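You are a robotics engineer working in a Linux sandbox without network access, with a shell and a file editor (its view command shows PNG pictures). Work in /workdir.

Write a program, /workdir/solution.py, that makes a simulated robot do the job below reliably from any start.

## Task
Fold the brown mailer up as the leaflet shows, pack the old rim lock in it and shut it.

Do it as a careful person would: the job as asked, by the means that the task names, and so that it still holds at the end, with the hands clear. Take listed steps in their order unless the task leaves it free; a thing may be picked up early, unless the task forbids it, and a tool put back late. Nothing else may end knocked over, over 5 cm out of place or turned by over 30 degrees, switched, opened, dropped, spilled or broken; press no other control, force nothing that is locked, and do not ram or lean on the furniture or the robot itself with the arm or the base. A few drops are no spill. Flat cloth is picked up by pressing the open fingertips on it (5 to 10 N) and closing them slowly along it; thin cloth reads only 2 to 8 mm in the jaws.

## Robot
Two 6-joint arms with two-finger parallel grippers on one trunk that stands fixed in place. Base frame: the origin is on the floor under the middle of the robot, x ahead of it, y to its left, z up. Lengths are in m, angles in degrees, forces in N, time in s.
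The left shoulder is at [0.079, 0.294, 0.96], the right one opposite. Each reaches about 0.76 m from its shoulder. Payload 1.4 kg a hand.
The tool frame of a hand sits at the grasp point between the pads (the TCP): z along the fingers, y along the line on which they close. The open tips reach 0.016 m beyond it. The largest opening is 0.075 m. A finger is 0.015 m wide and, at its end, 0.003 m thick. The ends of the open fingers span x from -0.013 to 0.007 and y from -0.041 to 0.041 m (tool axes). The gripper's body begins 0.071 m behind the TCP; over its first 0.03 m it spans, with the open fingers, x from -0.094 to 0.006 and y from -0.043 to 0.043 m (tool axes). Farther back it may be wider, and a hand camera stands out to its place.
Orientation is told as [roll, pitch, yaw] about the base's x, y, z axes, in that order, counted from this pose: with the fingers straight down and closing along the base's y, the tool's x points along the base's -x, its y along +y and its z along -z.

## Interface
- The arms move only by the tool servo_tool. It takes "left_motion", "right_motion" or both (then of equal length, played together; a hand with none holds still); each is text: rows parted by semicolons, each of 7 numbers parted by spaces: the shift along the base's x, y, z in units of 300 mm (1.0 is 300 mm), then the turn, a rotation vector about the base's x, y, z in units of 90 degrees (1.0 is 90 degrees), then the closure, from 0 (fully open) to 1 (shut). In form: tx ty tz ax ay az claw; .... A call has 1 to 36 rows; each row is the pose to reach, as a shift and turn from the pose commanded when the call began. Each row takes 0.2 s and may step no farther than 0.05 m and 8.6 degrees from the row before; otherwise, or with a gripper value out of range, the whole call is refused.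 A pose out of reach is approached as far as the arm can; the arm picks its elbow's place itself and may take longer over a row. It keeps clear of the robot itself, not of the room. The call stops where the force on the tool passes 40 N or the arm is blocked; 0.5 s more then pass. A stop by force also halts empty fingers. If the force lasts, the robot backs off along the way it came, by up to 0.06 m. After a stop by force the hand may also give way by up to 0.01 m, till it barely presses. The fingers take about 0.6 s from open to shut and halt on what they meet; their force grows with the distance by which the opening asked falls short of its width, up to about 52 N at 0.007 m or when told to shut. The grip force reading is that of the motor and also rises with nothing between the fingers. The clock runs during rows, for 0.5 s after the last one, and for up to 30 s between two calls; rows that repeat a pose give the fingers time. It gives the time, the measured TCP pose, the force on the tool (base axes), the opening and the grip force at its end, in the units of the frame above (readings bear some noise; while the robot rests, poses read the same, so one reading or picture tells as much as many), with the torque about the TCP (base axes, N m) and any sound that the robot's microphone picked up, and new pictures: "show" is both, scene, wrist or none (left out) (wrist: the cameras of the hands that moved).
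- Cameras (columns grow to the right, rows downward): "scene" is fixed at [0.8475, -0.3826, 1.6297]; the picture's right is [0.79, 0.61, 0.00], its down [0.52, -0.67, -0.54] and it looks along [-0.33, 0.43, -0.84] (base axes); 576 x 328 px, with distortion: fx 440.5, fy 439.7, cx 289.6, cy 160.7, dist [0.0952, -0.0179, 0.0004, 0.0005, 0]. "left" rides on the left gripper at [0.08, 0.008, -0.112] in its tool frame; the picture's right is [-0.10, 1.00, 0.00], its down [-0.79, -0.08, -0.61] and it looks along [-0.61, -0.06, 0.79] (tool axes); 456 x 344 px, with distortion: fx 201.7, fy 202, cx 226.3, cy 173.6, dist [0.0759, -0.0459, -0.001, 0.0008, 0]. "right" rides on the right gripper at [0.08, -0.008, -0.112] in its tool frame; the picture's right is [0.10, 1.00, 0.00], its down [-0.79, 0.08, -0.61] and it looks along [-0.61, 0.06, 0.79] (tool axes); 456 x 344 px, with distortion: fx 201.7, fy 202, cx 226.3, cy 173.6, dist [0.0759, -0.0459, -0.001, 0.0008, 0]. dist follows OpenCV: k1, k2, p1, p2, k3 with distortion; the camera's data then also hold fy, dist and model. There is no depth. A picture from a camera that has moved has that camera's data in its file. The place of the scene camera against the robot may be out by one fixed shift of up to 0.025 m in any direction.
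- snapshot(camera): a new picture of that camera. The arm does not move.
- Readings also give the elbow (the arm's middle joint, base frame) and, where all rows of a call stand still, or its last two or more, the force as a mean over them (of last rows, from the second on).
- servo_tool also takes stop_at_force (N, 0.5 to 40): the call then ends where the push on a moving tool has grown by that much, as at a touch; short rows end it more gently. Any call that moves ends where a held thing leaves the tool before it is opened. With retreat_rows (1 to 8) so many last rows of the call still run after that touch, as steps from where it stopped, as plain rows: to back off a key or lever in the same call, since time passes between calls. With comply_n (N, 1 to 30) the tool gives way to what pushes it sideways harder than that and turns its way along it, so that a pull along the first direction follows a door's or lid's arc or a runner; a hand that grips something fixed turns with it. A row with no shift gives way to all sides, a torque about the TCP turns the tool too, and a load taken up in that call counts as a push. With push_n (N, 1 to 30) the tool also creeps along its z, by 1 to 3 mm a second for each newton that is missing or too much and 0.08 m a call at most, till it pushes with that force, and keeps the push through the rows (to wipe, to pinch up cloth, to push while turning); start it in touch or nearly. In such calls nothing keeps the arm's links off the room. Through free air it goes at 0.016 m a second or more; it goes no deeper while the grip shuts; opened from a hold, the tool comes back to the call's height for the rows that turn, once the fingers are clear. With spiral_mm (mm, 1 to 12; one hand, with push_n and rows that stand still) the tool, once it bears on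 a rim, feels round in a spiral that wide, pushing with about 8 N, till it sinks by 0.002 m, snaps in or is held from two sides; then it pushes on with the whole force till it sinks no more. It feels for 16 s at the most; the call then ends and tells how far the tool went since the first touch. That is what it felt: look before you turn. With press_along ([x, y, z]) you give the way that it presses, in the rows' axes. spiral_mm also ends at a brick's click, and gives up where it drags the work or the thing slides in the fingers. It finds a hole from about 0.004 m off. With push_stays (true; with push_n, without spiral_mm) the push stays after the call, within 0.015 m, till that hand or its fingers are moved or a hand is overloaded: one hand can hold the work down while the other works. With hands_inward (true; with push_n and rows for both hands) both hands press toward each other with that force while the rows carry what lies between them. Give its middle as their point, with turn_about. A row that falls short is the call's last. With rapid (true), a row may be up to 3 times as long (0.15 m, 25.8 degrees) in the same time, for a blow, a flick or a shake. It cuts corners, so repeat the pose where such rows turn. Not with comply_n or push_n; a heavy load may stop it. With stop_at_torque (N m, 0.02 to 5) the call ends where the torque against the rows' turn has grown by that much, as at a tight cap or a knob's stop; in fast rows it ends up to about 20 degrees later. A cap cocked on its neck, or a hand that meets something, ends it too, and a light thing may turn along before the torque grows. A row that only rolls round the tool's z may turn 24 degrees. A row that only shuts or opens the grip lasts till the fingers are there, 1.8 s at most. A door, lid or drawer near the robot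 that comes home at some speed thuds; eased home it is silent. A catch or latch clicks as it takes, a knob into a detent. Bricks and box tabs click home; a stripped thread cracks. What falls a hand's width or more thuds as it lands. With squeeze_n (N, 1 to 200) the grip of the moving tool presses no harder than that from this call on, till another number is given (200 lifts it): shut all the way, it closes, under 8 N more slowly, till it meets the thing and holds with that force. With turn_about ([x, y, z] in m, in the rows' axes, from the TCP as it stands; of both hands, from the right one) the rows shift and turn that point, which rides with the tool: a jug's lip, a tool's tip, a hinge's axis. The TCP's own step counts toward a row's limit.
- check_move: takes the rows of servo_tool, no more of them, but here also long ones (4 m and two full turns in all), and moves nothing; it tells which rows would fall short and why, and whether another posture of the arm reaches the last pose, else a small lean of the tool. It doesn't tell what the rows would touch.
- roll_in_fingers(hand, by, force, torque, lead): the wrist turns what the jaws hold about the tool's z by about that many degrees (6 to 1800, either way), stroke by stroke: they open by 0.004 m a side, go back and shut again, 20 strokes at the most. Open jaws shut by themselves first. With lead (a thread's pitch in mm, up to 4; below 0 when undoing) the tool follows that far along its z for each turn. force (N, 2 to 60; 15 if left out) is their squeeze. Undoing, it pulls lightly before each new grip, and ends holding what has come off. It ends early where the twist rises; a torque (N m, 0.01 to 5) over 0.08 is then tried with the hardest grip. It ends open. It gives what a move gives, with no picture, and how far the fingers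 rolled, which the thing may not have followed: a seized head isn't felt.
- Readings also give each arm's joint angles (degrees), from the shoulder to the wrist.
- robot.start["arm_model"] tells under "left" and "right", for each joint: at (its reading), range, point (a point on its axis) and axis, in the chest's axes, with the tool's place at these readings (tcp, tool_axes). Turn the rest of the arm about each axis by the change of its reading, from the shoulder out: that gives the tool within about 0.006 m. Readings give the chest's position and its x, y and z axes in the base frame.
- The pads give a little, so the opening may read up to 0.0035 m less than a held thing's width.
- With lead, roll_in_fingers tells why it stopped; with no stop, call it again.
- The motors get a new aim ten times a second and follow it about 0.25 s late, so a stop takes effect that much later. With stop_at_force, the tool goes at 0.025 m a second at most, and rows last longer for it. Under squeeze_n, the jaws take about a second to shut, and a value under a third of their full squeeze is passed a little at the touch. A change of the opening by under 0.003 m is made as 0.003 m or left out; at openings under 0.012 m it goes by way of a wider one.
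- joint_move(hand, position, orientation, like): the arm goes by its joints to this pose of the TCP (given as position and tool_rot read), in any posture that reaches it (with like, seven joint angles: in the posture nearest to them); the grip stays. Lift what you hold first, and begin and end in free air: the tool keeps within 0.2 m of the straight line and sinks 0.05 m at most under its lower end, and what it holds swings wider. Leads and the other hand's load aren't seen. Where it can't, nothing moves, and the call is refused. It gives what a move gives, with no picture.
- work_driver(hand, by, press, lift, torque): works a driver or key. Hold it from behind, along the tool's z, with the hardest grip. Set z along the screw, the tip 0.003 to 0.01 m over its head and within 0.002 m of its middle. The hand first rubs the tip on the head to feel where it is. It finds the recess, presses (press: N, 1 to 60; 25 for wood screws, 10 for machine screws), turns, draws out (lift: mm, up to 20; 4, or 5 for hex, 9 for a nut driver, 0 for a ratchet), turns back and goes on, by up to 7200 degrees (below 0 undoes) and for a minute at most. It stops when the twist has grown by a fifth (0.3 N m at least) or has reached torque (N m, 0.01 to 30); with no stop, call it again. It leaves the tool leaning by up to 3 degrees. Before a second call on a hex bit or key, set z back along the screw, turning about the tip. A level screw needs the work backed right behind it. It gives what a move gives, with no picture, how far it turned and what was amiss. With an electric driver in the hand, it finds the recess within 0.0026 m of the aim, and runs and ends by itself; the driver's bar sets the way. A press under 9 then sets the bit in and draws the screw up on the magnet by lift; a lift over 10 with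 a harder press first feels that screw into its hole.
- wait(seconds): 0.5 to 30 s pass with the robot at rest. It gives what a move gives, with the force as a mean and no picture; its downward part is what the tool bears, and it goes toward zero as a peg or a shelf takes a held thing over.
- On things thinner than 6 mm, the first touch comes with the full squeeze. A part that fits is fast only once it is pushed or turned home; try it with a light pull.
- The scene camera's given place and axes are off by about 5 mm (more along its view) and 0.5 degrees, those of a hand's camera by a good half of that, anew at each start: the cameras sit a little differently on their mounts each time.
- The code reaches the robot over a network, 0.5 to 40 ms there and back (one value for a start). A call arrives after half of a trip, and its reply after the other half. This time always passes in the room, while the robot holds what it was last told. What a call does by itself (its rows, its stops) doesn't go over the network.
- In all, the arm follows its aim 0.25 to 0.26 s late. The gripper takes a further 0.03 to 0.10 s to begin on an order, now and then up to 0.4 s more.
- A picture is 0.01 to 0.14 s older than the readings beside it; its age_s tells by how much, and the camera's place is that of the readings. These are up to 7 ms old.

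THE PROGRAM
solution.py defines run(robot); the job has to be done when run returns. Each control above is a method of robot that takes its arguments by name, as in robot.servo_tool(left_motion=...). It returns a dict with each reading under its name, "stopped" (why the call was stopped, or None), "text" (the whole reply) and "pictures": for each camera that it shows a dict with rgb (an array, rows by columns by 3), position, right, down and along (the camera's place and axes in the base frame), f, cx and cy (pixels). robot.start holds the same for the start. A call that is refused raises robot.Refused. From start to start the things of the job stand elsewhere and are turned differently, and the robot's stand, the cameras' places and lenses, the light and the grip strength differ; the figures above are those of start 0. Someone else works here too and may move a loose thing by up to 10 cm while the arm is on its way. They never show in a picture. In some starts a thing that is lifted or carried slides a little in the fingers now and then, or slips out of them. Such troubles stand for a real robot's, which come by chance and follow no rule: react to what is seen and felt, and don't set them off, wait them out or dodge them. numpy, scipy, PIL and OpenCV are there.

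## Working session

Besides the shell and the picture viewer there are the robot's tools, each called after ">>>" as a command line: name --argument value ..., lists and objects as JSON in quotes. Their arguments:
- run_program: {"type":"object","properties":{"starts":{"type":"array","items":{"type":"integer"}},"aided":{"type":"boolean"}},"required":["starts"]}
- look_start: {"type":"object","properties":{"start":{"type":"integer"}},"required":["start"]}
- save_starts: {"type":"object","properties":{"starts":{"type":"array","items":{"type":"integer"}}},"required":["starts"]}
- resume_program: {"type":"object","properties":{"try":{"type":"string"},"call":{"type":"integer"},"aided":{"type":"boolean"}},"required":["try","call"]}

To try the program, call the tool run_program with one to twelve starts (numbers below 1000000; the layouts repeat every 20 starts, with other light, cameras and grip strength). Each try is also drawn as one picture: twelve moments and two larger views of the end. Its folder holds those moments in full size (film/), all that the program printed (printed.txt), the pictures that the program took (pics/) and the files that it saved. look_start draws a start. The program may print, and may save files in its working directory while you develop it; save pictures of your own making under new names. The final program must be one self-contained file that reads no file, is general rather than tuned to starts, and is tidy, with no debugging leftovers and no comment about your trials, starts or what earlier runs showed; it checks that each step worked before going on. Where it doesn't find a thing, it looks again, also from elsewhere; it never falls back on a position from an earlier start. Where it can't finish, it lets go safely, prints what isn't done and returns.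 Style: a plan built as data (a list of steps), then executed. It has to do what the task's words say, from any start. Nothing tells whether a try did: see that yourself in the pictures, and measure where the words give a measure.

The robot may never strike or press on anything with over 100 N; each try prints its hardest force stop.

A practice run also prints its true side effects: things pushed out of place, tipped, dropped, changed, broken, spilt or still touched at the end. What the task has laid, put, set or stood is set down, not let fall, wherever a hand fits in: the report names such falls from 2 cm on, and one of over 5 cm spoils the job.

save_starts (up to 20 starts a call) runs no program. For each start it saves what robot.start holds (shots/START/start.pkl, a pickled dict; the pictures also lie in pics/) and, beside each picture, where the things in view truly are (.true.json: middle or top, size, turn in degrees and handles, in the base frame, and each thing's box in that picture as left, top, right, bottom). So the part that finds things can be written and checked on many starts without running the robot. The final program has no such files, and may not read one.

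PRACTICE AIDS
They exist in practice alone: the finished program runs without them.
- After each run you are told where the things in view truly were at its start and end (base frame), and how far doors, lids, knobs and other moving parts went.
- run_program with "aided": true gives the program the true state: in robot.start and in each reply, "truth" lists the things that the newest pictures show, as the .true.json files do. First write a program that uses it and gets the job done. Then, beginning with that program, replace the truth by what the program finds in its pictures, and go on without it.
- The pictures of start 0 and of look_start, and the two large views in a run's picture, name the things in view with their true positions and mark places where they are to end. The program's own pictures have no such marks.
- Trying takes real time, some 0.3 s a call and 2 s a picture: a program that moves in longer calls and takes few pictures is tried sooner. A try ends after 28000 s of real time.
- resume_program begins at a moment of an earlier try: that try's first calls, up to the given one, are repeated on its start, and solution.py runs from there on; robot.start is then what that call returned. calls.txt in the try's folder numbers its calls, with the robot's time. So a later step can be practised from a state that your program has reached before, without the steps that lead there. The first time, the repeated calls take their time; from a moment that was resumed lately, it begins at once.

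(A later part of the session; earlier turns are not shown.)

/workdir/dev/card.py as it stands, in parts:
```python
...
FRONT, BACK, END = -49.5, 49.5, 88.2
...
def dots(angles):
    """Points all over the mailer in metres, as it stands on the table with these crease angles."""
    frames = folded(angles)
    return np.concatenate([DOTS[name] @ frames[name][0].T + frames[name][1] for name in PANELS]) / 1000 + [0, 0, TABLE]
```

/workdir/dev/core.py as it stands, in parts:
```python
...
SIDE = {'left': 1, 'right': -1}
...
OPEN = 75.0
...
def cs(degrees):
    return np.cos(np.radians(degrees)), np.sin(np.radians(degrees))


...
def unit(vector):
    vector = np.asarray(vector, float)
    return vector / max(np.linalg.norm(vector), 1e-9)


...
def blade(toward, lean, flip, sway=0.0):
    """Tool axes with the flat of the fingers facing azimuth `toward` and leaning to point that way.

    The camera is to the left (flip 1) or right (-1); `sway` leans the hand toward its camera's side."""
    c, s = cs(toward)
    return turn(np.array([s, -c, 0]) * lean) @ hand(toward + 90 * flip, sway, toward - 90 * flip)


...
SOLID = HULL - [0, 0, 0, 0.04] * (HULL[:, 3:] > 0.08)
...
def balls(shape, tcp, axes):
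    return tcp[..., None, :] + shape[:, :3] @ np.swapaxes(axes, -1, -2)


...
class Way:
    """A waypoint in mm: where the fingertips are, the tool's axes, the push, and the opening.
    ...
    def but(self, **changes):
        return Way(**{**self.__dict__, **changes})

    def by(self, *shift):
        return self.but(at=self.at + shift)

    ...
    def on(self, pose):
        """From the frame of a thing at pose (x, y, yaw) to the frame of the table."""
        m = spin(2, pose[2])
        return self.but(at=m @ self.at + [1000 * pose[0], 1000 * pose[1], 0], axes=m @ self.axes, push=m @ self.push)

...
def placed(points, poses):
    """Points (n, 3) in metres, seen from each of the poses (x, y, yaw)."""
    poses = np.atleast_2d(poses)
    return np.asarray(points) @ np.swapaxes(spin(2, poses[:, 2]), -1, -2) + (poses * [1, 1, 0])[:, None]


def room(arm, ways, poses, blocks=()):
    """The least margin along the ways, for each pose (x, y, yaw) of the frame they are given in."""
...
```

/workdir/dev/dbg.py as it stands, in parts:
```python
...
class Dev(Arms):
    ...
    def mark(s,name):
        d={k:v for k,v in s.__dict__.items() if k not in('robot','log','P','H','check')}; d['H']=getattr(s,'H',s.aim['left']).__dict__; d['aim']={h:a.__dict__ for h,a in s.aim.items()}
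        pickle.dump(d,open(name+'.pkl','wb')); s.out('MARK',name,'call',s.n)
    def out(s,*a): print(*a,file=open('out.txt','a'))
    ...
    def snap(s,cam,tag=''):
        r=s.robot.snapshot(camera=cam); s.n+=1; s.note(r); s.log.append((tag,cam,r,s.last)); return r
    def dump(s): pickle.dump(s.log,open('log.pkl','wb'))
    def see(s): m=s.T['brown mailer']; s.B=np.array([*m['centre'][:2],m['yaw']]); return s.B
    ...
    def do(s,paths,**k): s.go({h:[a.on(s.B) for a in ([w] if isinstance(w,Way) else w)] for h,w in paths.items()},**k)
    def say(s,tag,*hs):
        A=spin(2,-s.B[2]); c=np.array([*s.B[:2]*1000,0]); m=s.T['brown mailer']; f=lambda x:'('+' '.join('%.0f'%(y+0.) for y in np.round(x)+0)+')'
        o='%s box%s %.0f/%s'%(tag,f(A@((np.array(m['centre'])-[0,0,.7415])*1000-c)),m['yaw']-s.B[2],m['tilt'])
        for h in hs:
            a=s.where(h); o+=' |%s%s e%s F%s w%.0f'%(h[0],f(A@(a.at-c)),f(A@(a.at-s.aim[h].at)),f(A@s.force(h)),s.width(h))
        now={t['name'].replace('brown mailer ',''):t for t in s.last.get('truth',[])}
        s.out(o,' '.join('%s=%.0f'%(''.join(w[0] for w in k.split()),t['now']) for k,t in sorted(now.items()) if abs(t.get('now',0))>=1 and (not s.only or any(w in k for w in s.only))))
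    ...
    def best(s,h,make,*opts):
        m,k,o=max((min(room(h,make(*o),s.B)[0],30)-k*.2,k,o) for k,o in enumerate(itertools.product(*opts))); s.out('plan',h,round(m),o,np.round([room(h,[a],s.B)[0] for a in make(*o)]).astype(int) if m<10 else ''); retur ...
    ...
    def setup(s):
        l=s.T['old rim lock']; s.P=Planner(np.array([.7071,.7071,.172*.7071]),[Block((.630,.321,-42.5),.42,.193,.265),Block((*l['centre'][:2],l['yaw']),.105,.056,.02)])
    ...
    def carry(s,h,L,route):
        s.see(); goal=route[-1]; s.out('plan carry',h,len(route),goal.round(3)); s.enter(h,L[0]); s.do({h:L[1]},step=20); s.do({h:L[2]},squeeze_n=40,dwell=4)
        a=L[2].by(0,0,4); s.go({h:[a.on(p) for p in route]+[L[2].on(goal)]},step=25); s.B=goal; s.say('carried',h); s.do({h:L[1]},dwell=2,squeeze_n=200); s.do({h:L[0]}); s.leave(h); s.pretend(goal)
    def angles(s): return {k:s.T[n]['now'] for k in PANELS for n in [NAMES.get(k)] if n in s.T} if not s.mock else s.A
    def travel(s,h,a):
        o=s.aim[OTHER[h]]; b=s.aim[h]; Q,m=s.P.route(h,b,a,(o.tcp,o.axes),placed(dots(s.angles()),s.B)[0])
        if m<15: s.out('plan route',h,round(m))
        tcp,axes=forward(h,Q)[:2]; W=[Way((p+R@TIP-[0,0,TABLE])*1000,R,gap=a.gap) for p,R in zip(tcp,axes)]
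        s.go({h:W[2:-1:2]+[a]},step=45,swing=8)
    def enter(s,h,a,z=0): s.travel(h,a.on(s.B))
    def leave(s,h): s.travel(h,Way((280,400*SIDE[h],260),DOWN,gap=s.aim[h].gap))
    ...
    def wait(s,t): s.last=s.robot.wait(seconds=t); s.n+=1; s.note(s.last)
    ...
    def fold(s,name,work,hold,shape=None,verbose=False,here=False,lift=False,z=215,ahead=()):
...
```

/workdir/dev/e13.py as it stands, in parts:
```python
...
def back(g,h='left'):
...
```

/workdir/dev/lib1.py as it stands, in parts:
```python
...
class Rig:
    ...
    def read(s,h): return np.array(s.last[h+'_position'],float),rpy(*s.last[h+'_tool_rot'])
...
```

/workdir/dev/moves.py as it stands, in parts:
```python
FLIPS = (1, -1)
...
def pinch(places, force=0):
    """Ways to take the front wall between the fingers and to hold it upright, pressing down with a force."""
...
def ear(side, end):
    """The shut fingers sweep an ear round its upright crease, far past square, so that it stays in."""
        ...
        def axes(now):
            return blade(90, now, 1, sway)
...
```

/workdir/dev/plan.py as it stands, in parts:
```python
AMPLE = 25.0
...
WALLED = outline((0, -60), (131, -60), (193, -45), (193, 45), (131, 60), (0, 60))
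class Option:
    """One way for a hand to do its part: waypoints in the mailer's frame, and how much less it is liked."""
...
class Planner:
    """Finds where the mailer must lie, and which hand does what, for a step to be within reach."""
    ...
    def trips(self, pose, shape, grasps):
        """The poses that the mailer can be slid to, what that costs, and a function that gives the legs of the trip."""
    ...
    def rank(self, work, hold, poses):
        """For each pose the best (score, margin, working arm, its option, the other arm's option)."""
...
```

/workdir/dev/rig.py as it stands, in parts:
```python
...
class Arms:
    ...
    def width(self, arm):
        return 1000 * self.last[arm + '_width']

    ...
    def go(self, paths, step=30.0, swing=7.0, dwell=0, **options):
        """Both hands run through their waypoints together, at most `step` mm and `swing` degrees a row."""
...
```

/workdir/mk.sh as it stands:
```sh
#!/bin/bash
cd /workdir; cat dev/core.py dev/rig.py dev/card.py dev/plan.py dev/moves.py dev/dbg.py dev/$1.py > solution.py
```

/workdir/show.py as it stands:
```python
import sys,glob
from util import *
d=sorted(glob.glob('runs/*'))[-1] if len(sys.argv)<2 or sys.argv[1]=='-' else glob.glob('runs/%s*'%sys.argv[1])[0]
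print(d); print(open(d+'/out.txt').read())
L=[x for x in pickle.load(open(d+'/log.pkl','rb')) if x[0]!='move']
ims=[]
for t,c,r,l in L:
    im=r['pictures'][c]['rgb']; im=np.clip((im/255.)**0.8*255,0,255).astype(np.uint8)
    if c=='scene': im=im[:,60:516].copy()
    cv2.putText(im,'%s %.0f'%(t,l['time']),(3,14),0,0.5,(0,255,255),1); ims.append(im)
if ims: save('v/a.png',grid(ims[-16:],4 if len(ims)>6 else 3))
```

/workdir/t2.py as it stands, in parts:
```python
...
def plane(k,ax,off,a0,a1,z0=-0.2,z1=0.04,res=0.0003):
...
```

View /workdir/v/a.png

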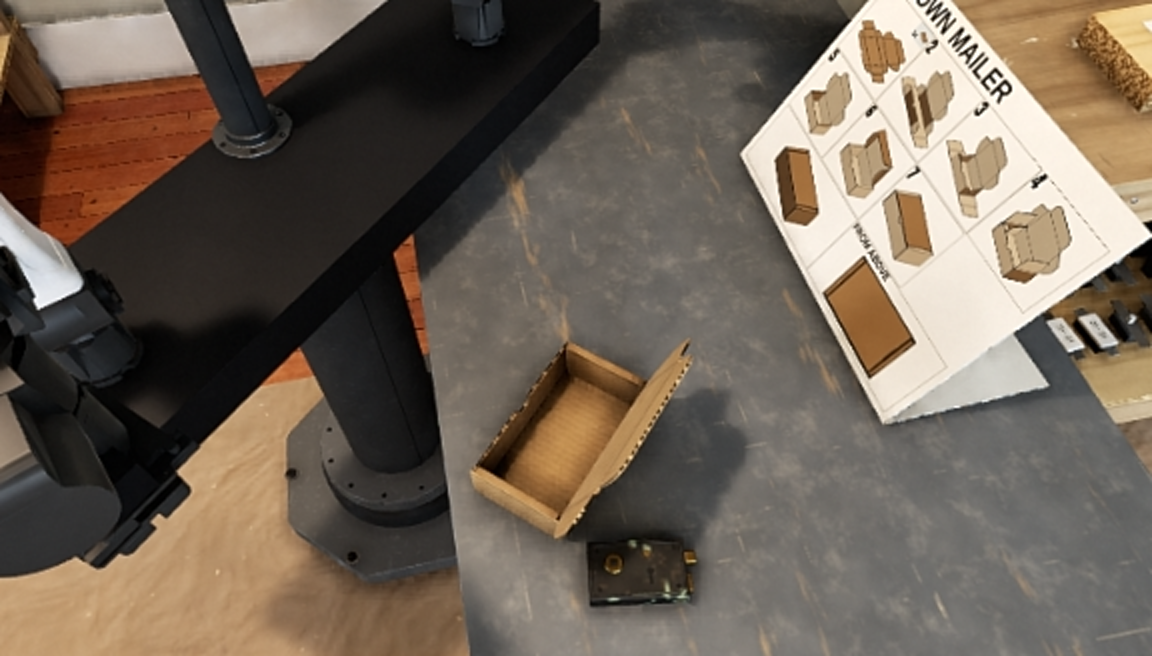

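```bash
cd /workdir; python - <<'E'
import re
s=open('dev/moves.py').read()
s+='''

def lock_grasp(flip, sway, floor=0.0, gap=OPEN):
    """Down onto the lock from above, the fingers closing across its width."""
    way = Way((0, 0, floor + 4), blade(90, 0, flip, sway), gap=gap)
    return Option([way.by(0, 0, 75), way.by(0, 0, 30), way], abs(sway - 15) / 10)


def lid_pinch(places, force=6):
    """Ways to take the lid between the fingers from above and to hold it upright."""
    options = []
    for u, flip, sway in itertools.product(places, FLIPS, (10, 30, -10)):
        way = Way((u, BACK, 126), blade(90, 0, flip, sway))
        wide = way.by(0, 22, 0).but(gap=OPEN)
        options.append(Option([wide.by(0, 0, 85), wide, way, way.but(push=(0, 0, -force))], abs(sway - 15) / 10))
    return options


def wing(side):
    return [Option([way.by(-8 * side, 0, 90).but(push=2 * way.push) for way in option.ways], option.cost)
            for option in ear(side, BACK)]
'''
open('dev/moves.py','w').write(s)
E
cat > dev/e24.py <<'E'
def run(robot):
    g=Dev(robot,'/workdir/runs/054_start3/s2.pkl'); g.setup(); g.only=('lid','tuck'); g.A={'front':90,'back':90,'lid':-20,**{a+' '+b:90 for a in SIDE for b in('front ear','back ear','outer','top','inner')}}
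    try:
        l=g.T['old rim lock']; LP=np.array([*l['centre'][:2],l['yaw']]); P=Planner(g.P.edge,g.P.blocks[:1])
        poses,cost,legs=g.P.trips(g.B,WALLED*[.55,1,1],pinch((25,-25,45,-45))); k=np.flatnonzero(np.isfinite(cost)); best=(-999,)
        card=placed(dots(g.angles()),poses[k]); W=[wing(s) for s in(1,-1)]
        bonus=sum(12*(g.P.rank(wing(s),lid_pinch((-25*s,-45*s)),poses[k])[:,1]>15) for s in(1,-1))
        for h,sway,f1,f2 in itertools.product(SIDE,(15,5,25,35,45),FLIPS,FLIPS):
            G=lock_grasp(f1,sway); m=room(h,G.ways,LP,P.blocks)[0]
            if m<0: continue
            at=np.concatenate([balls(SOLID,w.on(LP).tcp,w.on(LP).axes) for w in G.ways[::2]]); rad=np.tile(np.maximum(SOLID[:,3],.045),2)
            c=1000*(np.linalg.norm(card[:,:,None]-at,axis=-1)-rad).min((1,2))
            Q=lock_grasp(f2,sway,3,64); mm=np.minimum(np.minimum(room(h,Q.ways,poses[k],P.blocks),m),np.minimum(c,AMPLE)); sc=2*(mm-G.cost)-cost[k]+bonus; j=sc.argmax()
            if sc[j]>best[0]: best=(sc[j],mm[j],h,sway,f1,f2,k[j])
        g.out('plan lock',best,poses[best[-1]]); _,_,h,sway,f1,f2,j=best
        for hh,o,route in legs(j): g.carry(hh,o.ways,route)
        g.see(); g.P=P; G=[w.on(LP) for w in lock_grasp(f1,sway).ways]; Q=lock_grasp(f2,sway,3,0).ways
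        g.travel(h,G[0].by(0,0,30)); g.snap(h,'over lock'); g.mark('ol'); g.go({h:G}); g.say('down',h); g.go({h:G[-1].but(gap=0)},dwell=4,squeeze_n=200); g.say('shut',h)
        g.go({h:G[0].but(gap=0)},dwell=3); g.say('up',h); g.out(g.T['old rim lock']); g.snap(h,'up')
        g.enter(h,Q[0]); g.say('over',h); g.snap(h,'over'); g.snap('scene','over'); g.do({h:Q[1:]},step=12); g.say('placed',h); g.out(g.T['old rim lock'])
        g.do({h:Q[-1].but(gap=63)},dwell=3); g.do({h:Q[0].but(gap=63)},step=20); g.snap(h,'out'); g.leave(h); g.snap('scene','in'); g.say('in'); g.out(g.T['old rim lock']); g.mark('lock')
    except Trouble as e: g.out(e,g.last['text'][:100])
    finally: g.dump()
E
./mk.sh e24; time python mock.py 3 runs/054_start3/s2.pkl
```

```text
plan lock (np.float64(50.0), np.float64(25.0), 'right', 25, 1, -1, np.int64(3683)) [ 3.76e-01 -4.90e-02 -1.04e+02]
plan carry left 7 [ 3.76e-01 -4.90e-02 -1.04e+02]
 t=449
real	0m12.416s
user	0m10.680s
sys	0m1.881s
```

>>> resume_program --try "054_start3" --call 174 --aided true

```text
start 3: the program ran to its end; ended at 463 s after 22 calls; force stops 0; side effects: none; picture: runs/055_start3/film.png
truly, at the start (base frame, m): brown mailer middle [0.392, -0.008, 0.741], turned -16.0 degrees; old rim lock middle [0.588, -0.172, 0.75], turned 35.0 degrees; brown mailer inside top [0.393, -0.004, 0.743], turned -16.0 degrees; brown mailer front wall middle [0.373, -0.078, 0.741], turned to 0.0 degrees (shut 90.0, open 0.0); brown mailer left back ear middle [0.31, 0.09, 0.741], turned to 0.0 degrees (shut 90.0, open 0.0); brown mailer left inner wall middle [0.232, 0.037, 0.741], turned to 0.0 degrees (shut 90.0, open 0.0); brown mailer left wall top middle [0.258, 0.03, 0.741], turned to -0.0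 degrees (shut 90.0, open 0.0); brown mailer left outer wall middle [0.284, 0.023, 0.741], turned to -0.0 degrees (shut 90.0, open 0.0); brown mailer left front ear middle [0.271, -0.048, 0.741], turned to -0.0 degrees (shut 90.0, open 0.0); brown mailer right front ear middle [0.475, -0.106, 0.741], turned to -0.0 degrees (shut 90.0, open 0.0); brown mailer left lid wing middle [0.341, 0.159, 0.741], turned to 0.0 degrees (shut 90.0, open 0.0); brown mailer back wall middle [0.412, 0.063, 0.741], turned to -0.0 degrees (shut 90.0, open 0.0); brown mailer lid middle [0.432, 0.132, 0.741], turned to -0.0 degrees (shut 90.0, open 0.0); brown mailer right outer wall middle [0.501, -0.038, 0.741], turned to -0.0 degrees (shut 90.0, open 0.0); brown mailer right wall top middle [0.527, -0.045, 0.741], turned to 0.0 degrees (shut 90.0, open 0.0); brown mailer tuck flap middle [0.45, 0.198, 0.741], turned to -0.0 degrees (shut 90.0, open 0.0)
truly, at the end (base frame, m): brown mailer middle [0.381, -0.044, 0.741], turned -104.0 degrees; old rim lock middle [0.38, -0.046, 0.753], turned 77.0 degrees; brown mailer inside top [0.385, -0.045, 0.743], turned -104.0 degrees; brown mailer right lid wing middle [0.427, -0.152, 0.834], turned to 0.0 degrees (shut 90.0, open 0.0); brown mailer right wall top middle [0.361, -0.127, 0.789], turned to 90.6 degrees (shut 90.0, open 0.0); brown mailer right outer wall middle [0.36, -0.13, 0.766], turned to 89.4 degrees (shut 90.0, open 0.0); brown mailer right inner wall middle [0.362, -0.123, 0.766], turned to 88.5 degrees (shut 90.0, open 0.0); brown mailer right back ear middle [0.389, -0.133, 0.764], turned to 89.4 degrees (shut 90.0, open 0.0); brown mailer tuck flap middle [0.476, -0.067, 0.896], turned to -1.3 degrees (shut 90.0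, open 0.0); mailer leaflet middle [0.633, 0.319, 0.873], turned -43.0 degrees; brown mailer lid middle [0.449, -0.06, 0.833], turned to -22.7 degrees (shut 90.0, open 0.0); brown mailer left wall top middle [0.401, 0.039, 0.789], turned to 91.8 degrees (shut 90.0, open 0.0); brown mailer left front ear middle [0.373, 0.046, 0.764], turned to 89.4 degrees (shut 90.0, open 0.0); brown mailer front wall middle [0.333, -0.032, 0.765], turned to 89.5 degrees (shut 90.0, open 0.0); brown mailer back wall middle [0.43, -0.056, 0.766], turned to 89.0 degrees (shut 90.0, open 0.0); brown mailer left lid wing middle [0.471, 0.031, 0.834], turned to 0.0 degrees (shut 90.0, open 0.0)
truly, parts that move: brown mailer front wall turns from 90 (shut) to 0 (open) degrees: 0 at the start, 0 to 90.6 on the way, 89.5 at the end; brown mailer left back ear turns from 90 (shut) to 0 (open) degrees: 0 at the start, -41.6 to 148.2 on the way, 89.4 at the end; brown mailer left inner wall turns from 90 (shut) to 0 (open) degrees: 0 at the start, 0 to 111.2 on the way, 87.3 at the end; brown mailer left wall top turns from 90 (shut) to 0 (open) degrees: -0 at the start, -0 to 94.8 on the way, 91.8 at the end; brown mailer left outer wall turns from 90 (shut) to 0 (open) degrees: -0 at the start, -0 to 90.2 on the way, 89.4 at the end; brown mailer left front ear turns from 90 (shut) to 0 (open) degrees: -0 at the start, -0 to 153.3 on the way, 89.4 at the end; brown mailer right front ear turns from 90 (shut) to 0 (open) degrees: -0 at the start, -0 to 157.8 on the way, 89.4 at the end; brown mailer left lid wing turns from 90 (shut) to 0 (open) degrees: 0 at the start, 0 to 0 on the way, 0 at the end
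```

```bash
cd /workdir; python show.py | grep -v '^plan'
```

```text
runs/055_start3
carried box(-5 3 -1) 1/0 |l(-26 -50 16) e(-1 0 1) F(0 0 0) w2 l=-20
MARK ol call 183
down box(0 0 -1) 0/0 |r(75 228 4) e(-2 -3 0) F(1 -1 2) w75 l=-20 tf=-1
shut box(0 0 -1) 0/0 |r(76 229 4) e(-1 -2 0) F(1 -1 2) w56 l=-20 tf=-1
up box(0 0 -1) 0/0 |r(78 224 64) e(1 -8 -15) F(0 0 2) w56 l=-20 tf=-1
{'name': 'old rim lock', 'centre': [0.581, -0.17, 0.809], 'size': [0.105, 0.056, 0.02], 'yaw': 36.0, 'tilt': 3, 'foot_top_z': [0.796, 0.822]}
over box(0 0 -1) 0/0 |r(10 -5 72) e(10 -5 -10) F(0 0 4) w56 l=-21 tf=-1
placed box(-1 1 -1) 0/0 |r(3 0 8) e(3 0 1) F(-1 0 -1) w56 l=-21
{'name': 'old rim lock', 'centre': [0.38, -0.046, 0.753], 'size': [0.105, 0.056, 0.02], 'yaw': 77.0, 'tilt': 1, 'foot_top_z': [0.743, 0.764]}
in box(-1 1 -1) -1/0 l=-23 tf=-1
{'name': 'old rim lock', 'centre': [0.38, -0.046, 0.753], 'size': [0.105, 0.056, 0.02], 'yaw': 77.0, 'tilt': 0, 'foot_top_z': [0.743, 0.763]}
MARK lock call 196
```

View /workdir/v/a.png

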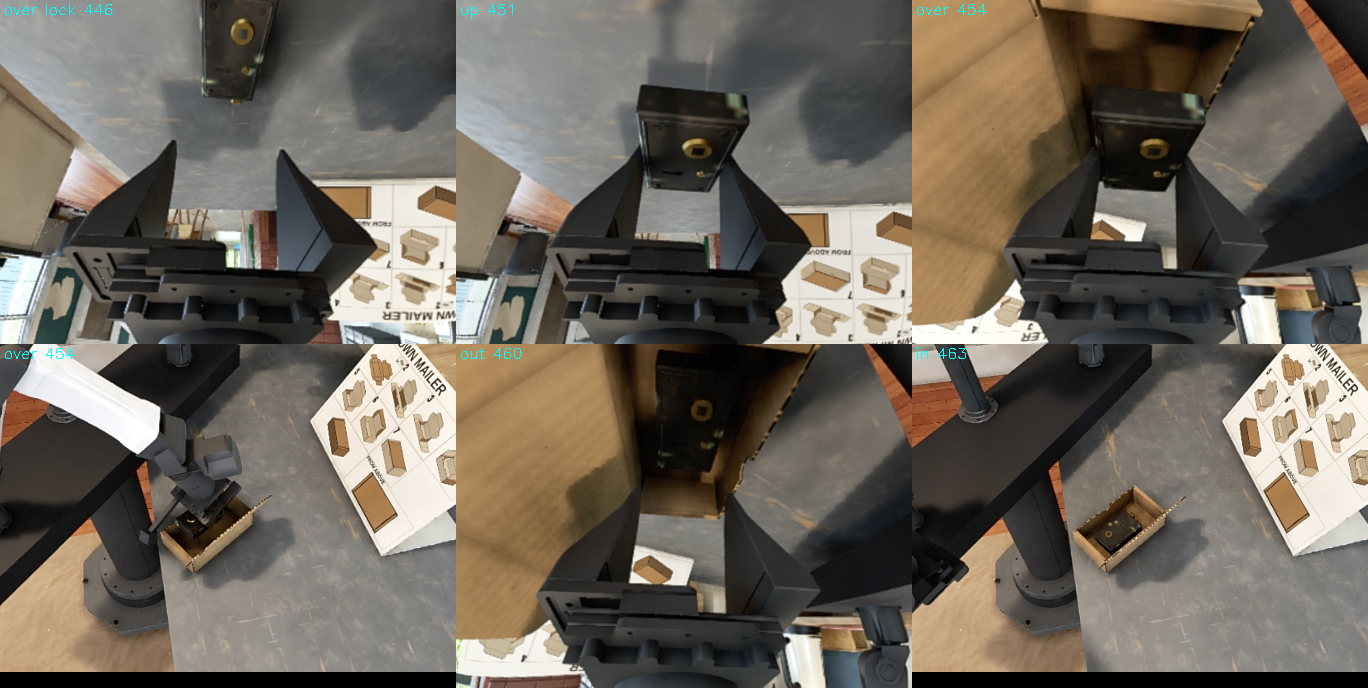

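```bash
cd /workdir; cat > dev/e25.py <<'E'
def run(robot):
    g=Dev(robot,'/workdir/runs/055_start3/lock.pkl'); g.setup(); g.P.blocks=g.P.blocks[:1]; g.only=('lid','tuck','back wall')
    W=lambda s:(wing(s),lid_pinch((-25*s,-45*s)))
    try:
        g.fold('w0',*W(1),WALLED*[.55,1,1],verbose=True,ahead=[W(-1)])
        g.fold('w1',*W(-1),WALLED*[.55,1,1])
    except Trouble as e: g.out(e,g.last['text'][:100])
    finally: g.dump()
E
./mk.sh e25; time python mock.py 3 runs/055_start3/lock.pkl
```

```text
plan None [-999. -999. -999. -999. -999.] [ 3.81e-01 -4.40e-02 -1.04e+02]
plan carry left 4 [ 4.06e-01 -1.90e-02 -8.90e+01]
plan right [22. 25.  1.  5.  7.] [ 4.06e-01 -1.90e-02 -8.90e+01]
plan left [21. 24.  0.  5.  4.] [ 4.06e-01 -1.90e-02 -8.90e+01]
 t=547
real	0m5.615s
user	0m5.258s
sys	0m0.523s
```

>>> resume_program --try "055_start3" --call 196 --aided true

```text
start 3: the program ran to its end; ended at 555 s after 45 calls; force stops 0; side effects: none; picture: runs/056_start3/film.png
truly, at the start (base frame, m): brown mailer middle [0.392, -0.008, 0.741], turned -16.0 degrees; old rim lock middle [0.588, -0.172, 0.75], turned 35.0 degrees; brown mailer inside top [0.393, -0.004, 0.743], turned -16.0 degrees; brown mailer front wall middle [0.373, -0.078, 0.741], turned to 0.0 degrees (shut 90.0, open 0.0); brown mailer left back ear middle [0.31, 0.09, 0.741], turned to 0.0 degrees (shut 90.0, open 0.0); brown mailer left inner wall middle [0.232, 0.037, 0.741], turned to 0.0 degrees (shut 90.0, open 0.0); brown mailer left wall top middle [0.258, 0.03, 0.741], turned to -0.0 degrees (shut 90.0, open 0.0); brown mailer left outer wall middle [0.284, 0.023, 0.741], turned to -0.0 degrees (shut 90.0, open 0.0); brown mailer left front ear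 middle [0.271, -0.048, 0.741], turned to -0.0 degrees (shut 90.0, open 0.0); brown mailer right front ear middle [0.475, -0.106, 0.741], turned to -0.0 degrees (shut 90.0, open 0.0); brown mailer left lid wing middle [0.341, 0.159, 0.741], turned to 0.0 degrees (shut 90.0, open 0.0); brown mailer back wall middle [0.412, 0.063, 0.741], turned to -0.0 degrees (shut 90.0, open 0.0); brown mailer lid middle [0.432, 0.132, 0.741], turned to -0.0 degrees (shut 90.0, open 0.0); brown mailer right outer wall middle [0.501, -0.038, 0.741], turned to -0.0 degrees (shut 90.0, open 0.0); brown mailer right wall top middle [0.527, -0.045, 0.741], turned to 0.0 degrees (shut 90.0, open 0.0); brown mailer tuck flap middle [0.45, 0.198, 0.741], turned to -0.0 degrees (shut 90.0, open 0.0)
truly, at the end (base frame, m): brown mailer middle [0.402, -0.019, 0.741], turned -89.0 degrees; old rim lock middle [0.411, -0.02, 0.753], turned 98.0 degrees; brown mailer inside top [0.406, -0.019, 0.743], turned -89.0 degrees; brown mailer right lid wing middle [0.442, -0.096, 0.84], turned to 90.1 degrees (shut 90.0, open 0.0); brown mailer right wall top middle [0.403, -0.105, 0.789], turned to 90.6 degrees (shut 90.0, open 0.0); brown mailer right outer wall middle [0.403, -0.108, 0.766], turned to 89.4 degrees (shut 90.0, open 0.0); mailer leaflet middle [0.633, 0.319, 0.873], turned -43.0 degrees; brown mailer right inner wall middle [0.403, -0.101, 0.766], turned to 88.5 degrees (shut 90.0, open 0.0); brown mailer left lid wing middle [0.44, 0.058, 0.84], turned to 91.8 degrees (shut 90.0, open 0.0); brown mailer left wall top middle [0.401, 0.066, 0.789], turned to 91.8 degrees (shut 90.0, open 0.0); brown mailer left outer wall middle [0.401, 0.069, 0.766], turned to 89.4 degrees (shut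 90.0, open 0.0); brown mailer left inner wall middle [0.401, 0.062, 0.766], turned to 87.4 degrees (shut 90.0, open 0.0); brown mailer tuck flap middle [0.466, -0.019, 0.905], turned to 0.6 degrees (shut 90.0, open 0.0)
truly, parts that move: brown mailer front wall turns from 90 (shut) to 0 (open) degrees: 0 at the start, 0 to 90.5 on the way, 90.5 at the end; brown mailer left back ear turns from 90 (shut) to 0 (open) degrees: 0 at the start, 0 to 0 on the way, 0 at the end; brown mailer left inner wall turns from 90 (shut) to 0 (open) degrees: 0 at the start, 0 to 87.4 on the way, 87.4 at the end; brown mailer left wall top turns from 90 (shut) to 0 (open) degrees: -0 at the start, -0 to 91.8 on the way, 91.8 at the end; brown mailer left outer wall turns from 90 (shut) to 0 (open) degrees: -0 at the start, -0 to 89.4 on the way, 89.4 at the end; brown mailer left front ear turns from 90 (shut) to 0 (open) degrees: -0 at the start, -0 to -0 on the way, -0 at the end; brown mailer right front ear turns from 90 (shut) to 0 (open) degrees: -0 at the start, -0 to 89.4 on the way, 89.4 at the end; brown mailer left lid wing turns from 90 (shut) to 0 (open) degrees: 0 at the start, 0 to 156.2 on the way, 91.8 at the end
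```

```bash
cd /workdir; python show.py | grep -v '^plan'
```

```text
runs/056_start3
carried box(0 -1 -1) 0/0 |l(22 -52 14) e(-3 -2 -1) F(0 0 1) w2 bw=89 l=-23 tf=-1
w0 box(0 4 -1) 0/0 |r(88 82 105) e(1 2 -1) F(0 0 0) w0 bw=91 l=-1 rlw=1 tf=1
w0 box(0 4 -1) 0/0 |r(100 74 108) e(-1 4 2) F(1 -1 0) w0 bw=91 l=-1 rlw=5 tf=1
w0 box(0 0 -1) -1/0 |r(104 48 108) e(-5 -1 2) F(1 -3 0) w0 bw=91 l=-2 rlw=25
w0 box(0 -1 -1) -2/0 |r(100 33 109) e(-4 2 3) F(-1 -3 -1) w0 bw=92 l=-2 rlw=45
w0 box(0 -1 -1) -2/0 |r(90 24 109) e(-1 4 3) F(-2 -2 0) w0 bw=92 l=-2 rlw=75
w0 box(0 -1 -1) -2/0 |r(69 16 110) e(-5 -2 4) F(-1 0 0) w0 bw=92 l=-2 rlw=112
w0 box(0 -1 -1) -2/0 |r(60 20 106) e(-4 -1 0) F(-2 1 0) w0 bw=92 l=-2 rlw=131
w0 box(0 -1 -1) -1/0 |r(52 27 108) e(-4 1 2) F(-1 1 1) w0 bw=91 l=-2 rlw=154
w0 held box(0 -1 -1) -1/0 |r(52 27 108) e(-4 1 2) F(-1 1 1) w0 |l(-46 48 123) e(-1 -2 -3) F(0 0 -4) w2 bw=91 l=-2 rlw=154
w0 free box(0 -2 -1) -1/0 rlw=90
MARK w0 call 226
w1 held box(0 -1 -1) 1/0 |l(-51 26 109) e(4 0 3) F(0 1 2) w0 |r(26 48 123) e(1 -1 -3) F(0 0 -4) w2 bw=91 llw=156 l=-2 rlw=90
w1 free box(0 -1 -1) 1/0 llw=92 rlw=90
MARK w1 call 241
```

View /workdir/v/a.png

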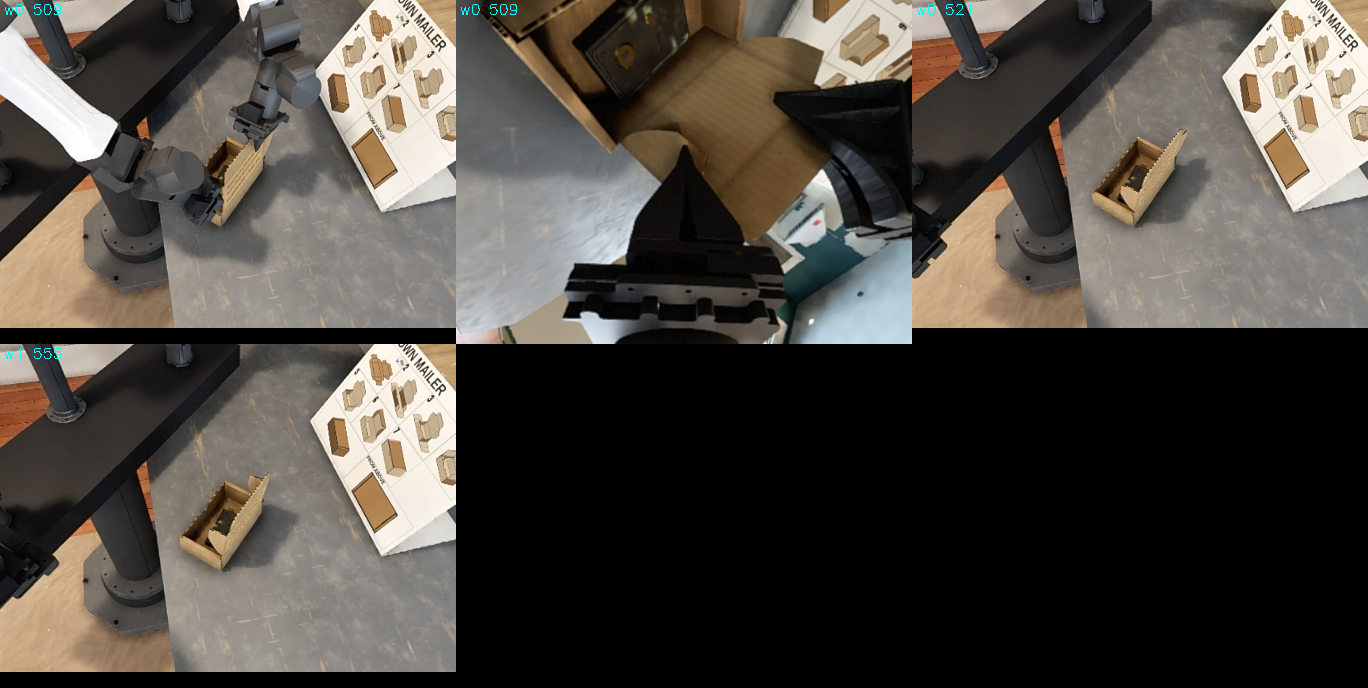

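```bash
cd /workdir; cat >> dev/moves.py <<'E'


def on_lid(lid, tuck, along, out):
    """The point `along` the tuck flap from its crease (below 0: along the lid) and `out` from its middle plane."""
    (c, s), (fc, fs) = cs(lid), cs(lid + tuck * (along > 0))
    return np.array([0, BACK - 95.5 * s - along * fs + out * fc, 49.5 + 95.5 * c + along * fc + out * fs])


def kink_tuck():
    """The fingers take the tuck flap and turn it forward, leaning the lid back."""
    options = []
    for flip, sway in itertools.product(FLIPS, (10, 25, -10, 40)):
        def at(lid, tuck, force=0):
            return Way(on_lid(lid, tuck, 10, 0), blade(90, lid + tuck, flip, sway), (0, 0, -force))
        wide, last = at(0, 0).but(gap=OPEN), at(-12, 50).but(gap=30)
        options.append(Option([wide.by(0, 0, 55), wide, at(0, 0), at(-8, 10, 3), at(-20, 45, 6), at(-25, 88, 7).but(stay=3),
                               at(-12, 50), last, last.by(*last.axes[:, 2] * -55)], abs(sway - 15) / 10))
    return options


def shut_lid():
    """One finger folds the tuck flap, the jaws hold it folded against the lid and lead it in behind the front wall."""
    options = []
    for flip, sway in itertools.product(FLIPS, (10, 25, -10, 40)):
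        def at(lid, tuck, lean, gap, force):
            point = on_lid(lid, tuck, 27, 1.5)
            push = force * unit([0, BACK, 49.5] - point) + unit(on_lid(lid + 1, tuck, 27, 1.5) - point) * min(max(lid, 0) / 25, 2)
            return Way(point, blade(90, lean, flip, sway), push, gap, -flip)

        def upper(lid, lean, gap, force):
            c, s = cs(lid)
            return Way(on_lid(lid, 0, -26, 1.5), blade(90, lean, flip, sway), (0, -force * c, -force * s), gap, flip)
        first = at(-12, 50, -15, 60, 0)
        top = Way((0, -36, 51), blade(90, 0, flip, sway))
        ways = [first.by(0, 15, 60), first.by(0, 8, 10), at(-3, 55, -15, 60, 0.5), at(5, 72, -12, 55, 3), at(8, 95, -12, 48, 5),
                at(8, 116, -12, 42, 6.5), at(8, 116, -15, 28, 2), at(35, 116, 8, 28, 0), at(60, 116, 30, 28, 0), at(71, 116, 38, 28, 0),
                upper(72, 5, 46, 3), upper(82, 0, 55, 4), upper(90, 0, 55, 6), upper(90, 0, 55, 0).by(0, 0, 25), top.by(0, 0, 25),
                top, top.but(push=(0, 0, -10), stay=3), top, top.by(0, 0, 80)]
        options.append(Option(ways, abs(sway - 15) / 10))
    return options
E
cat >> dev/dbg.py <<'E'
    def solo(s,options):
        s.see(); m,h,o=max(((min(room(h,o.ways,s.B,s.P.blocks)[0],25)-o.cost,h,o) for h in SIDE for o in options),key=lambda x:x[0]); s.out('plan',h,round(m),options.index(o),np.round([room(h,[a],s.B)[0] for a in o.ways]).astype(int)); return h,o.ways
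    def each(s,h,L,tag,snaps=(),**k):
        for i,a in enumerate(L):
            s.do({h:a},step=12,dwell=3*(abs(a.gap-s.aim[h].gap)>9),**k); s.say('%s%d'%(tag,i),h)
            if i in snaps: s.snap('scene','%s%d'%(tag,i)); s.snap(h,'%s%d'%(tag,i))
E
cat > dev/e26.py <<'E'
def run(robot):
    g=Dev(robot,'/workdir/runs/056_start3/w1.pkl'); g.setup(); g.P.blocks=g.P.blocks[:1]; g.only=('lid','tuck','back wall')
    try:
        h,L=g.solo(kink_tuck()); g.enter(h,L[0]); g.each(h,L[1:],'k',(4,),squeeze_n=200); g.snap('scene','kinked'); g.mark('kink')
        h2,L=g.solo(shut_lid())
        if h2!=h: g.leave(h)
        h=h2; g.enter(h,L[0]); g.each(h,L[1:],'s',(4,5,8,11)); g.leave(h); g.wait(5); g.say('end'); g.snap('scene','end'); g.mark('end')
    except Trouble as e: g.out(e,g.last['text'][:100])
    finally: g.dump()
E
./mk.sh e26; time python mock.py 3 runs/056_start3/w1.pkl
```

```text
plan right 22 5 [ 35  76  76  77 131  23  81  81  67]
plan right -79 7 [-77 -25  34  78  95 102  85  81   2 -18  55  62  58  67  76  71  65  71
REACH right -77 at [471. -18. 225.] q [ 23.  65.  14.  97.  48. -61.] 
 t=572
real	0m1.250s
user	0m0.944s
sys	0m0.153s
```

```bash
cd /workdir; python - <<'E'
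s=open('dev/moves.py').read()
s=s.replace("first = at(-12, 50, -15, 60, 0)","first = at(-12, 50, 5, 60, 0)")
s=s.replace("""ways = [first.by(0, 15, 60), first.by(0, 8, 10), at(-3, 55, -15, 60, 0.5), at(5, 72, -12, 55, 3), at(8, 95, -12, 48, 5),
                at(8, 116, -12, 42, 6.5), at(8, 116, -15, 28, 2), at(35, 116, 8, 28, 0), at(60, 116, 30, 28, 0), at(71, 116, 38, 28, 0),""",
"""ways = [first.by(0, 0, 40), first.by(0, 8, 10), at(-3, 55, 0, 60, 0.5), at(5, 72, -5, 55, 3), at(8, 95, -10, 48, 5),
                at(8, 116, -12, 42, 6.5), at(8, 116, -15, 28, 2), at(35, 116, 5, 28, 0), at(60, 116, 22, 28, 0), at(71, 116, 30, 28, 0),""")
open('dev/moves.py','w').write(s)
E
./mk.sh e26; time python mock.py 3 runs/056_start3/w1.pkl; cat /tmp/mock/out.txt | head -20 | tail -9
```

```text
plan right 22 5 [ 35  76  76  77 131  23  81  81  67]
plan right 24 5 [ 29  43  61  61  56  54  34 127  52  27  90  97  94 104 112 106 100 106
 t=603
 128]
s0 box(0 0 -1) 0/0 |r(1 65 167) e(1 3 -8) F(0 0 -1) w60 llw=92 rlw=90
s1 box(0 0 -1) 0/0 |r(-2 35 164) e(-2 1 2) F(0 0 -2) w60 llw=92 rlw=90
s2 box(0 0 -1) 0/0 |r(2 18 146) e(2 3 -7) F(0 1 -2) w55 llw=92 rlw=90
s3 box(0 0 -1) 0/0 |r(6 25 120) e(6 15 -19) F(-1 0 -3) w48 llw=92 rlw=90
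s4 box(0 0 -1) 0/0 |r(8 34 106) e(8 21 -24) F(-1 0 -3) w42 llw=92 rlw=90
s5 box(0 0 -1) 0/0 |r(3 20 120) e(3 7 -10) F(-1 0 -4) w28 llw=92 rlw=90
s6 box(0 0 -1) 0/0 |r(2 -27 102) e(2 -7 -3) F(0 0 -1) w28 llw=92 rlw=90
s7 box(0 0 -1) 0/0 |r(6 -45 63) e(6 -8 -7) F(0 0 0) w28 llw=92 rlw=90
real	0m0.612s
user	0m0.741s
sys	0m0.048s
```

>>> resume_program --try "056_start3" --call 241 --aided true

```text
start 3: the program ran to its end; ended at 613 s after 42 calls; force stops 0; side effects: none; picture: runs/057_start3/film.png
truly, at the start (base frame, m): brown mailer middle [0.392, -0.008, 0.741], turned -16.0 degrees; old rim lock middle [0.588, -0.172, 0.75], turned 35.0 degrees; brown mailer inside top [0.393, -0.004, 0.743], turned -16.0 degrees; brown mailer front wall middle [0.373, -0.078, 0.741], turned to 0.0 degrees (shut 90.0, open 0.0); brown mailer left back ear middle [0.31, 0.09, 0.741], turned to 0.0 degrees (shut 90.0, open 0.0); brown mailer left inner wall middle [0.232, 0.037, 0.741], turned to 0.0 degrees (shut 90.0, open 0.0); brown mailer left wall top middle [0.258, 0.03, 0.741], turned to -0.0 degrees (shut 90.0, open 0.0); brown mailer left outer wall middle [0.284, 0.023, 0.741], turned to -0.0 degrees (shut 90.0, open 0.0); brown mailer left front ear middle [0.271, -0.048, 0.741], turned to -0.0 degrees (shut 90.0, open 0.0); brown mailer right front ear middle [0.475, -0.106, 0.741], turned to -0.0 degrees (shut 90.0, open 0.0); brown mailer left lid wing middle [0.341, 0.159, 0.741], turned to 0.0 degrees (shut 90.0, open 0.0); brown mailer back wall middle [0.412, 0.063, 0.741], turned to -0.0 degrees (shut 90.0, open 0.0); brown mailer lid middle [0.432, 0.132, 0.741], turned to -0.0 degrees (shut 90.0, open 0.0); brown mailer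 right outer wall middle [0.501, -0.038, 0.741], turned to -0.0 degrees (shut 90.0, open 0.0); brown mailer right wall top middle [0.527, -0.045, 0.741], turned to 0.0 degrees (shut 90.0, open 0.0); brown mailer tuck flap middle [0.45, 0.198, 0.741], turned to -0.0 degrees (shut 90.0, open 0.0)
truly, at the end (base frame, m): brown mailer middle [0.45, -0.017, 0.741], turned -88.0 degrees; old rim lock middle [0.459, -0.017, 0.753], turned 99.0 degrees; brown mailer inside top [0.454, -0.017, 0.743], turned -88.0 degrees; mailer leaflet middle [0.633, 0.319, 0.873], turned -43.0 degrees; brown mailer right lid wing middle [0.453, -0.094, 0.807], turned to 90.1 degrees (shut 90.0, open 0.0); brown mailer right wall top middle [0.453, -0.103, 0.789], turned to 90.6 degrees (shut 90.0, open 0.0); brown mailer right outer wall middle [0.453, -0.106, 0.766], turned to 89.4 degrees (shut 90.0, open 0.0); brown mailer right inner wall middle [0.453, -0.099, 0.766], turned to 88.5 degrees (shut 90.0, open 0.0); brown mailer left lid wing middle [0.447, 0.059, 0.807], turned to 91.8 degrees (shut 90.0, open 0.0); brown mailer left wall top middle [0.446, 0.068, 0.789], turned to 91.8 degrees (shut 90.0, open 0.0); brown mailer tuck flap middle [0.404, -0.019, 0.846], turned to 50.9 degrees (shut 90.0, open 0.0); brown mailer left outer wall middle [0.446, 0.071, 0.766], turned to 89.4 degrees (shut 90.0, open 0.0); brown mailer left inner wall middle [0.446, 0.064, 0.766], turned to 87.4 degrees (shut 90.0, open 0.0)
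truly, parts that move: brown mailer front wall turns from 90 (shut) to 0 (open) degrees: 0 at the start, 0 to 90.6 on the way, 90.6 at the end; brown mailer left back ear turns from 90 (shut) to 0 (open) degrees: 0 at the start, 0 to 89.4 on the way, 89.4 at the end; brown mailer left inner wall turns from 90 (shut) to 0 (open) degrees: 0 at the start, 0 to 87.4 on the way, 87.4 at the end; brown mailer left wall top turns from 90 (shut) to 0 (open) degrees: -0 at the start, -0 to 91.8 on the way, 91.8 at the end; brown mailer left outer wall turns from 90 (shut) to 0 (open) degrees: -0 at the start, -0 to 89.4 on the way, 89.4 at the end; brown mailer left front ear turns from 90 (shut) to 0 (open) degrees: -0 at the start, -0 to -0 on the way, -0 at the end; brown mailer right front ear turns from 90 (shut) to 0 (open) degrees: -0 at the start, -0 to 89.4 on the way, 89.4 at the end; brown mailer left lid wing turns from 90 (shut) to 0 (open) degrees: 0 at the start, 0 to 156.2 on the way, 91.8 at the end
```

```bash
cd /workdir; python show.py | grep -v '^plan' | sed 's/llw=9. //;s/rlw=9. //;s/bw=9[01] //'
```

```text
runs/057_start3
k0 box(0 0 -1) 0/0 |r(-1 49 153) e(-1 -1 -2) F(1 0 1) w75 l=-9 rlw=90
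k1 box(1 0 -1) 0/0 |r(-1 49 152) e(-1 -1 -3) F(1 0 2) w2 l=-2 rlw=90
k2 box(0 0 -1) 0/0 |r(1 59 150) e(1 -4 -4) F(0 0 -3) w2 l=-6 tf=6
k3 box(0 0 -1) 0/0 |r(0 70 147) e(0 -8 -1) F(-1 2 -8) w2 l=-14 tf=37
k4 box(1 0 -1) 0/0 |r(-1 80 138) e(-1 -1 -2) F(0 0 -7) w2 l=-23 tf=86
k5 box(0 -1 0) 0/0 |r(1 63 150) e(1 -1 -1) F(0 0 0) w2 l=-10 tf=48
k6 box(0 -1 -1) 0/0 |r(0 62 150) e(0 -1 0) F(0 0 0) w30 l=-10 tf=47
k7 box(0 -1 -1) 0/0 |r(23 33 190) e(0 0 0) F(1 -1 1) w30 l=-10 tf=47
MARK kink call 253
 128]
s0 box(0 0 -1) 0/0 |r(1 62 175) e(1 0 0) F(0 0 0) w60 l=-10 tf=47
s1 box(0 0 -1) 0/0 |r(-1 39 164) e(-1 5 1) F(0 0 -2) w60 l=-3 tf=52
s2 box(0 0 -1) 0/0 |r(0 21 155) e(0 6 2) F(0 0 -4) w54 l=7 tf=61
s3 box(0 0 -1) 0/0 |r(2 18 146) e(2 8 7) F(-1 1 -6) w48 l=10 tf=76
s4 box(0 0 -1) 0/0 |r(2 11 138) e(2 -2 8) F(-1 3 -10) w42 l=16 tf=93
s5 box(0 0 -1) 0/0 |r(2 7 140) e(2 -6 10) F(-1 1 -7) w28 l=18 tf=84
s6 box(0 0 -1) 0/0 |r(1 -36 107) e(1 -16 2) F(0 2 -3) w28 l=49 tf=74
s7 box(0 0 -1) 0/0 |r(0 -54 63) e(0 -17 -7) F(1 2 -2) w28 l=76 tf=68
s8 box(4 18 -1) 1/0 |r(4 -43 49) e(4 -4 -5) F(1 -1 1) w28 l=82 tf=58
s9 box(4 18 -1) 1/0 |r(5 -21 66) e(5 -5 -6) F(0 -1 -1) w46 bw=92 l=80 tf=51
s10 box(4 18 -1) 1/0 |r(6 -21 57) e(6 -2 -3) F(-1 0 -4) w55 bw=92 l=85 tf=47
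s11 box(4 18 -1) 1/0 |r(5 -22 55) e(5 -2 4) F(-2 1 -10) w55 bw=92 l=86 tf=32
s12 box(4 18 -1) 1/0 |r(2 -17 77) e(2 3 1) F(-1 0 -1) w55 bw=92 l=73 tf=39
s13 box(4 18 -1) 1/0 |r(0 -34 79) e(0 2 3) F(0 0 0) w0 bw=92 l=71 tf=42
s14 box(4 18 -1) 1/0 |r(0 -39 53) e(0 -3 2) F(0 0 0) w0 bw=92 l=86 tf=44
s15 box(4 18 -1) 1/0 |r(20 -61 23) e(20 -25 -28) F(1 1 0) w0 bw=92 l=82 tf=56
s16 box(-1 49 -1) 1/0 |r(8 -45 39) e(8 -9 -12) F(0 0 3) w0 l=52 tf=53
s17 box(-1 49 -1) 1/0 |r(2 -34 132) e(2 2 1) F(-1 0 -2) w0 l=50 tf=51
end box(-1 49 -1) 1/0 tf=51
MARK end call 283
```

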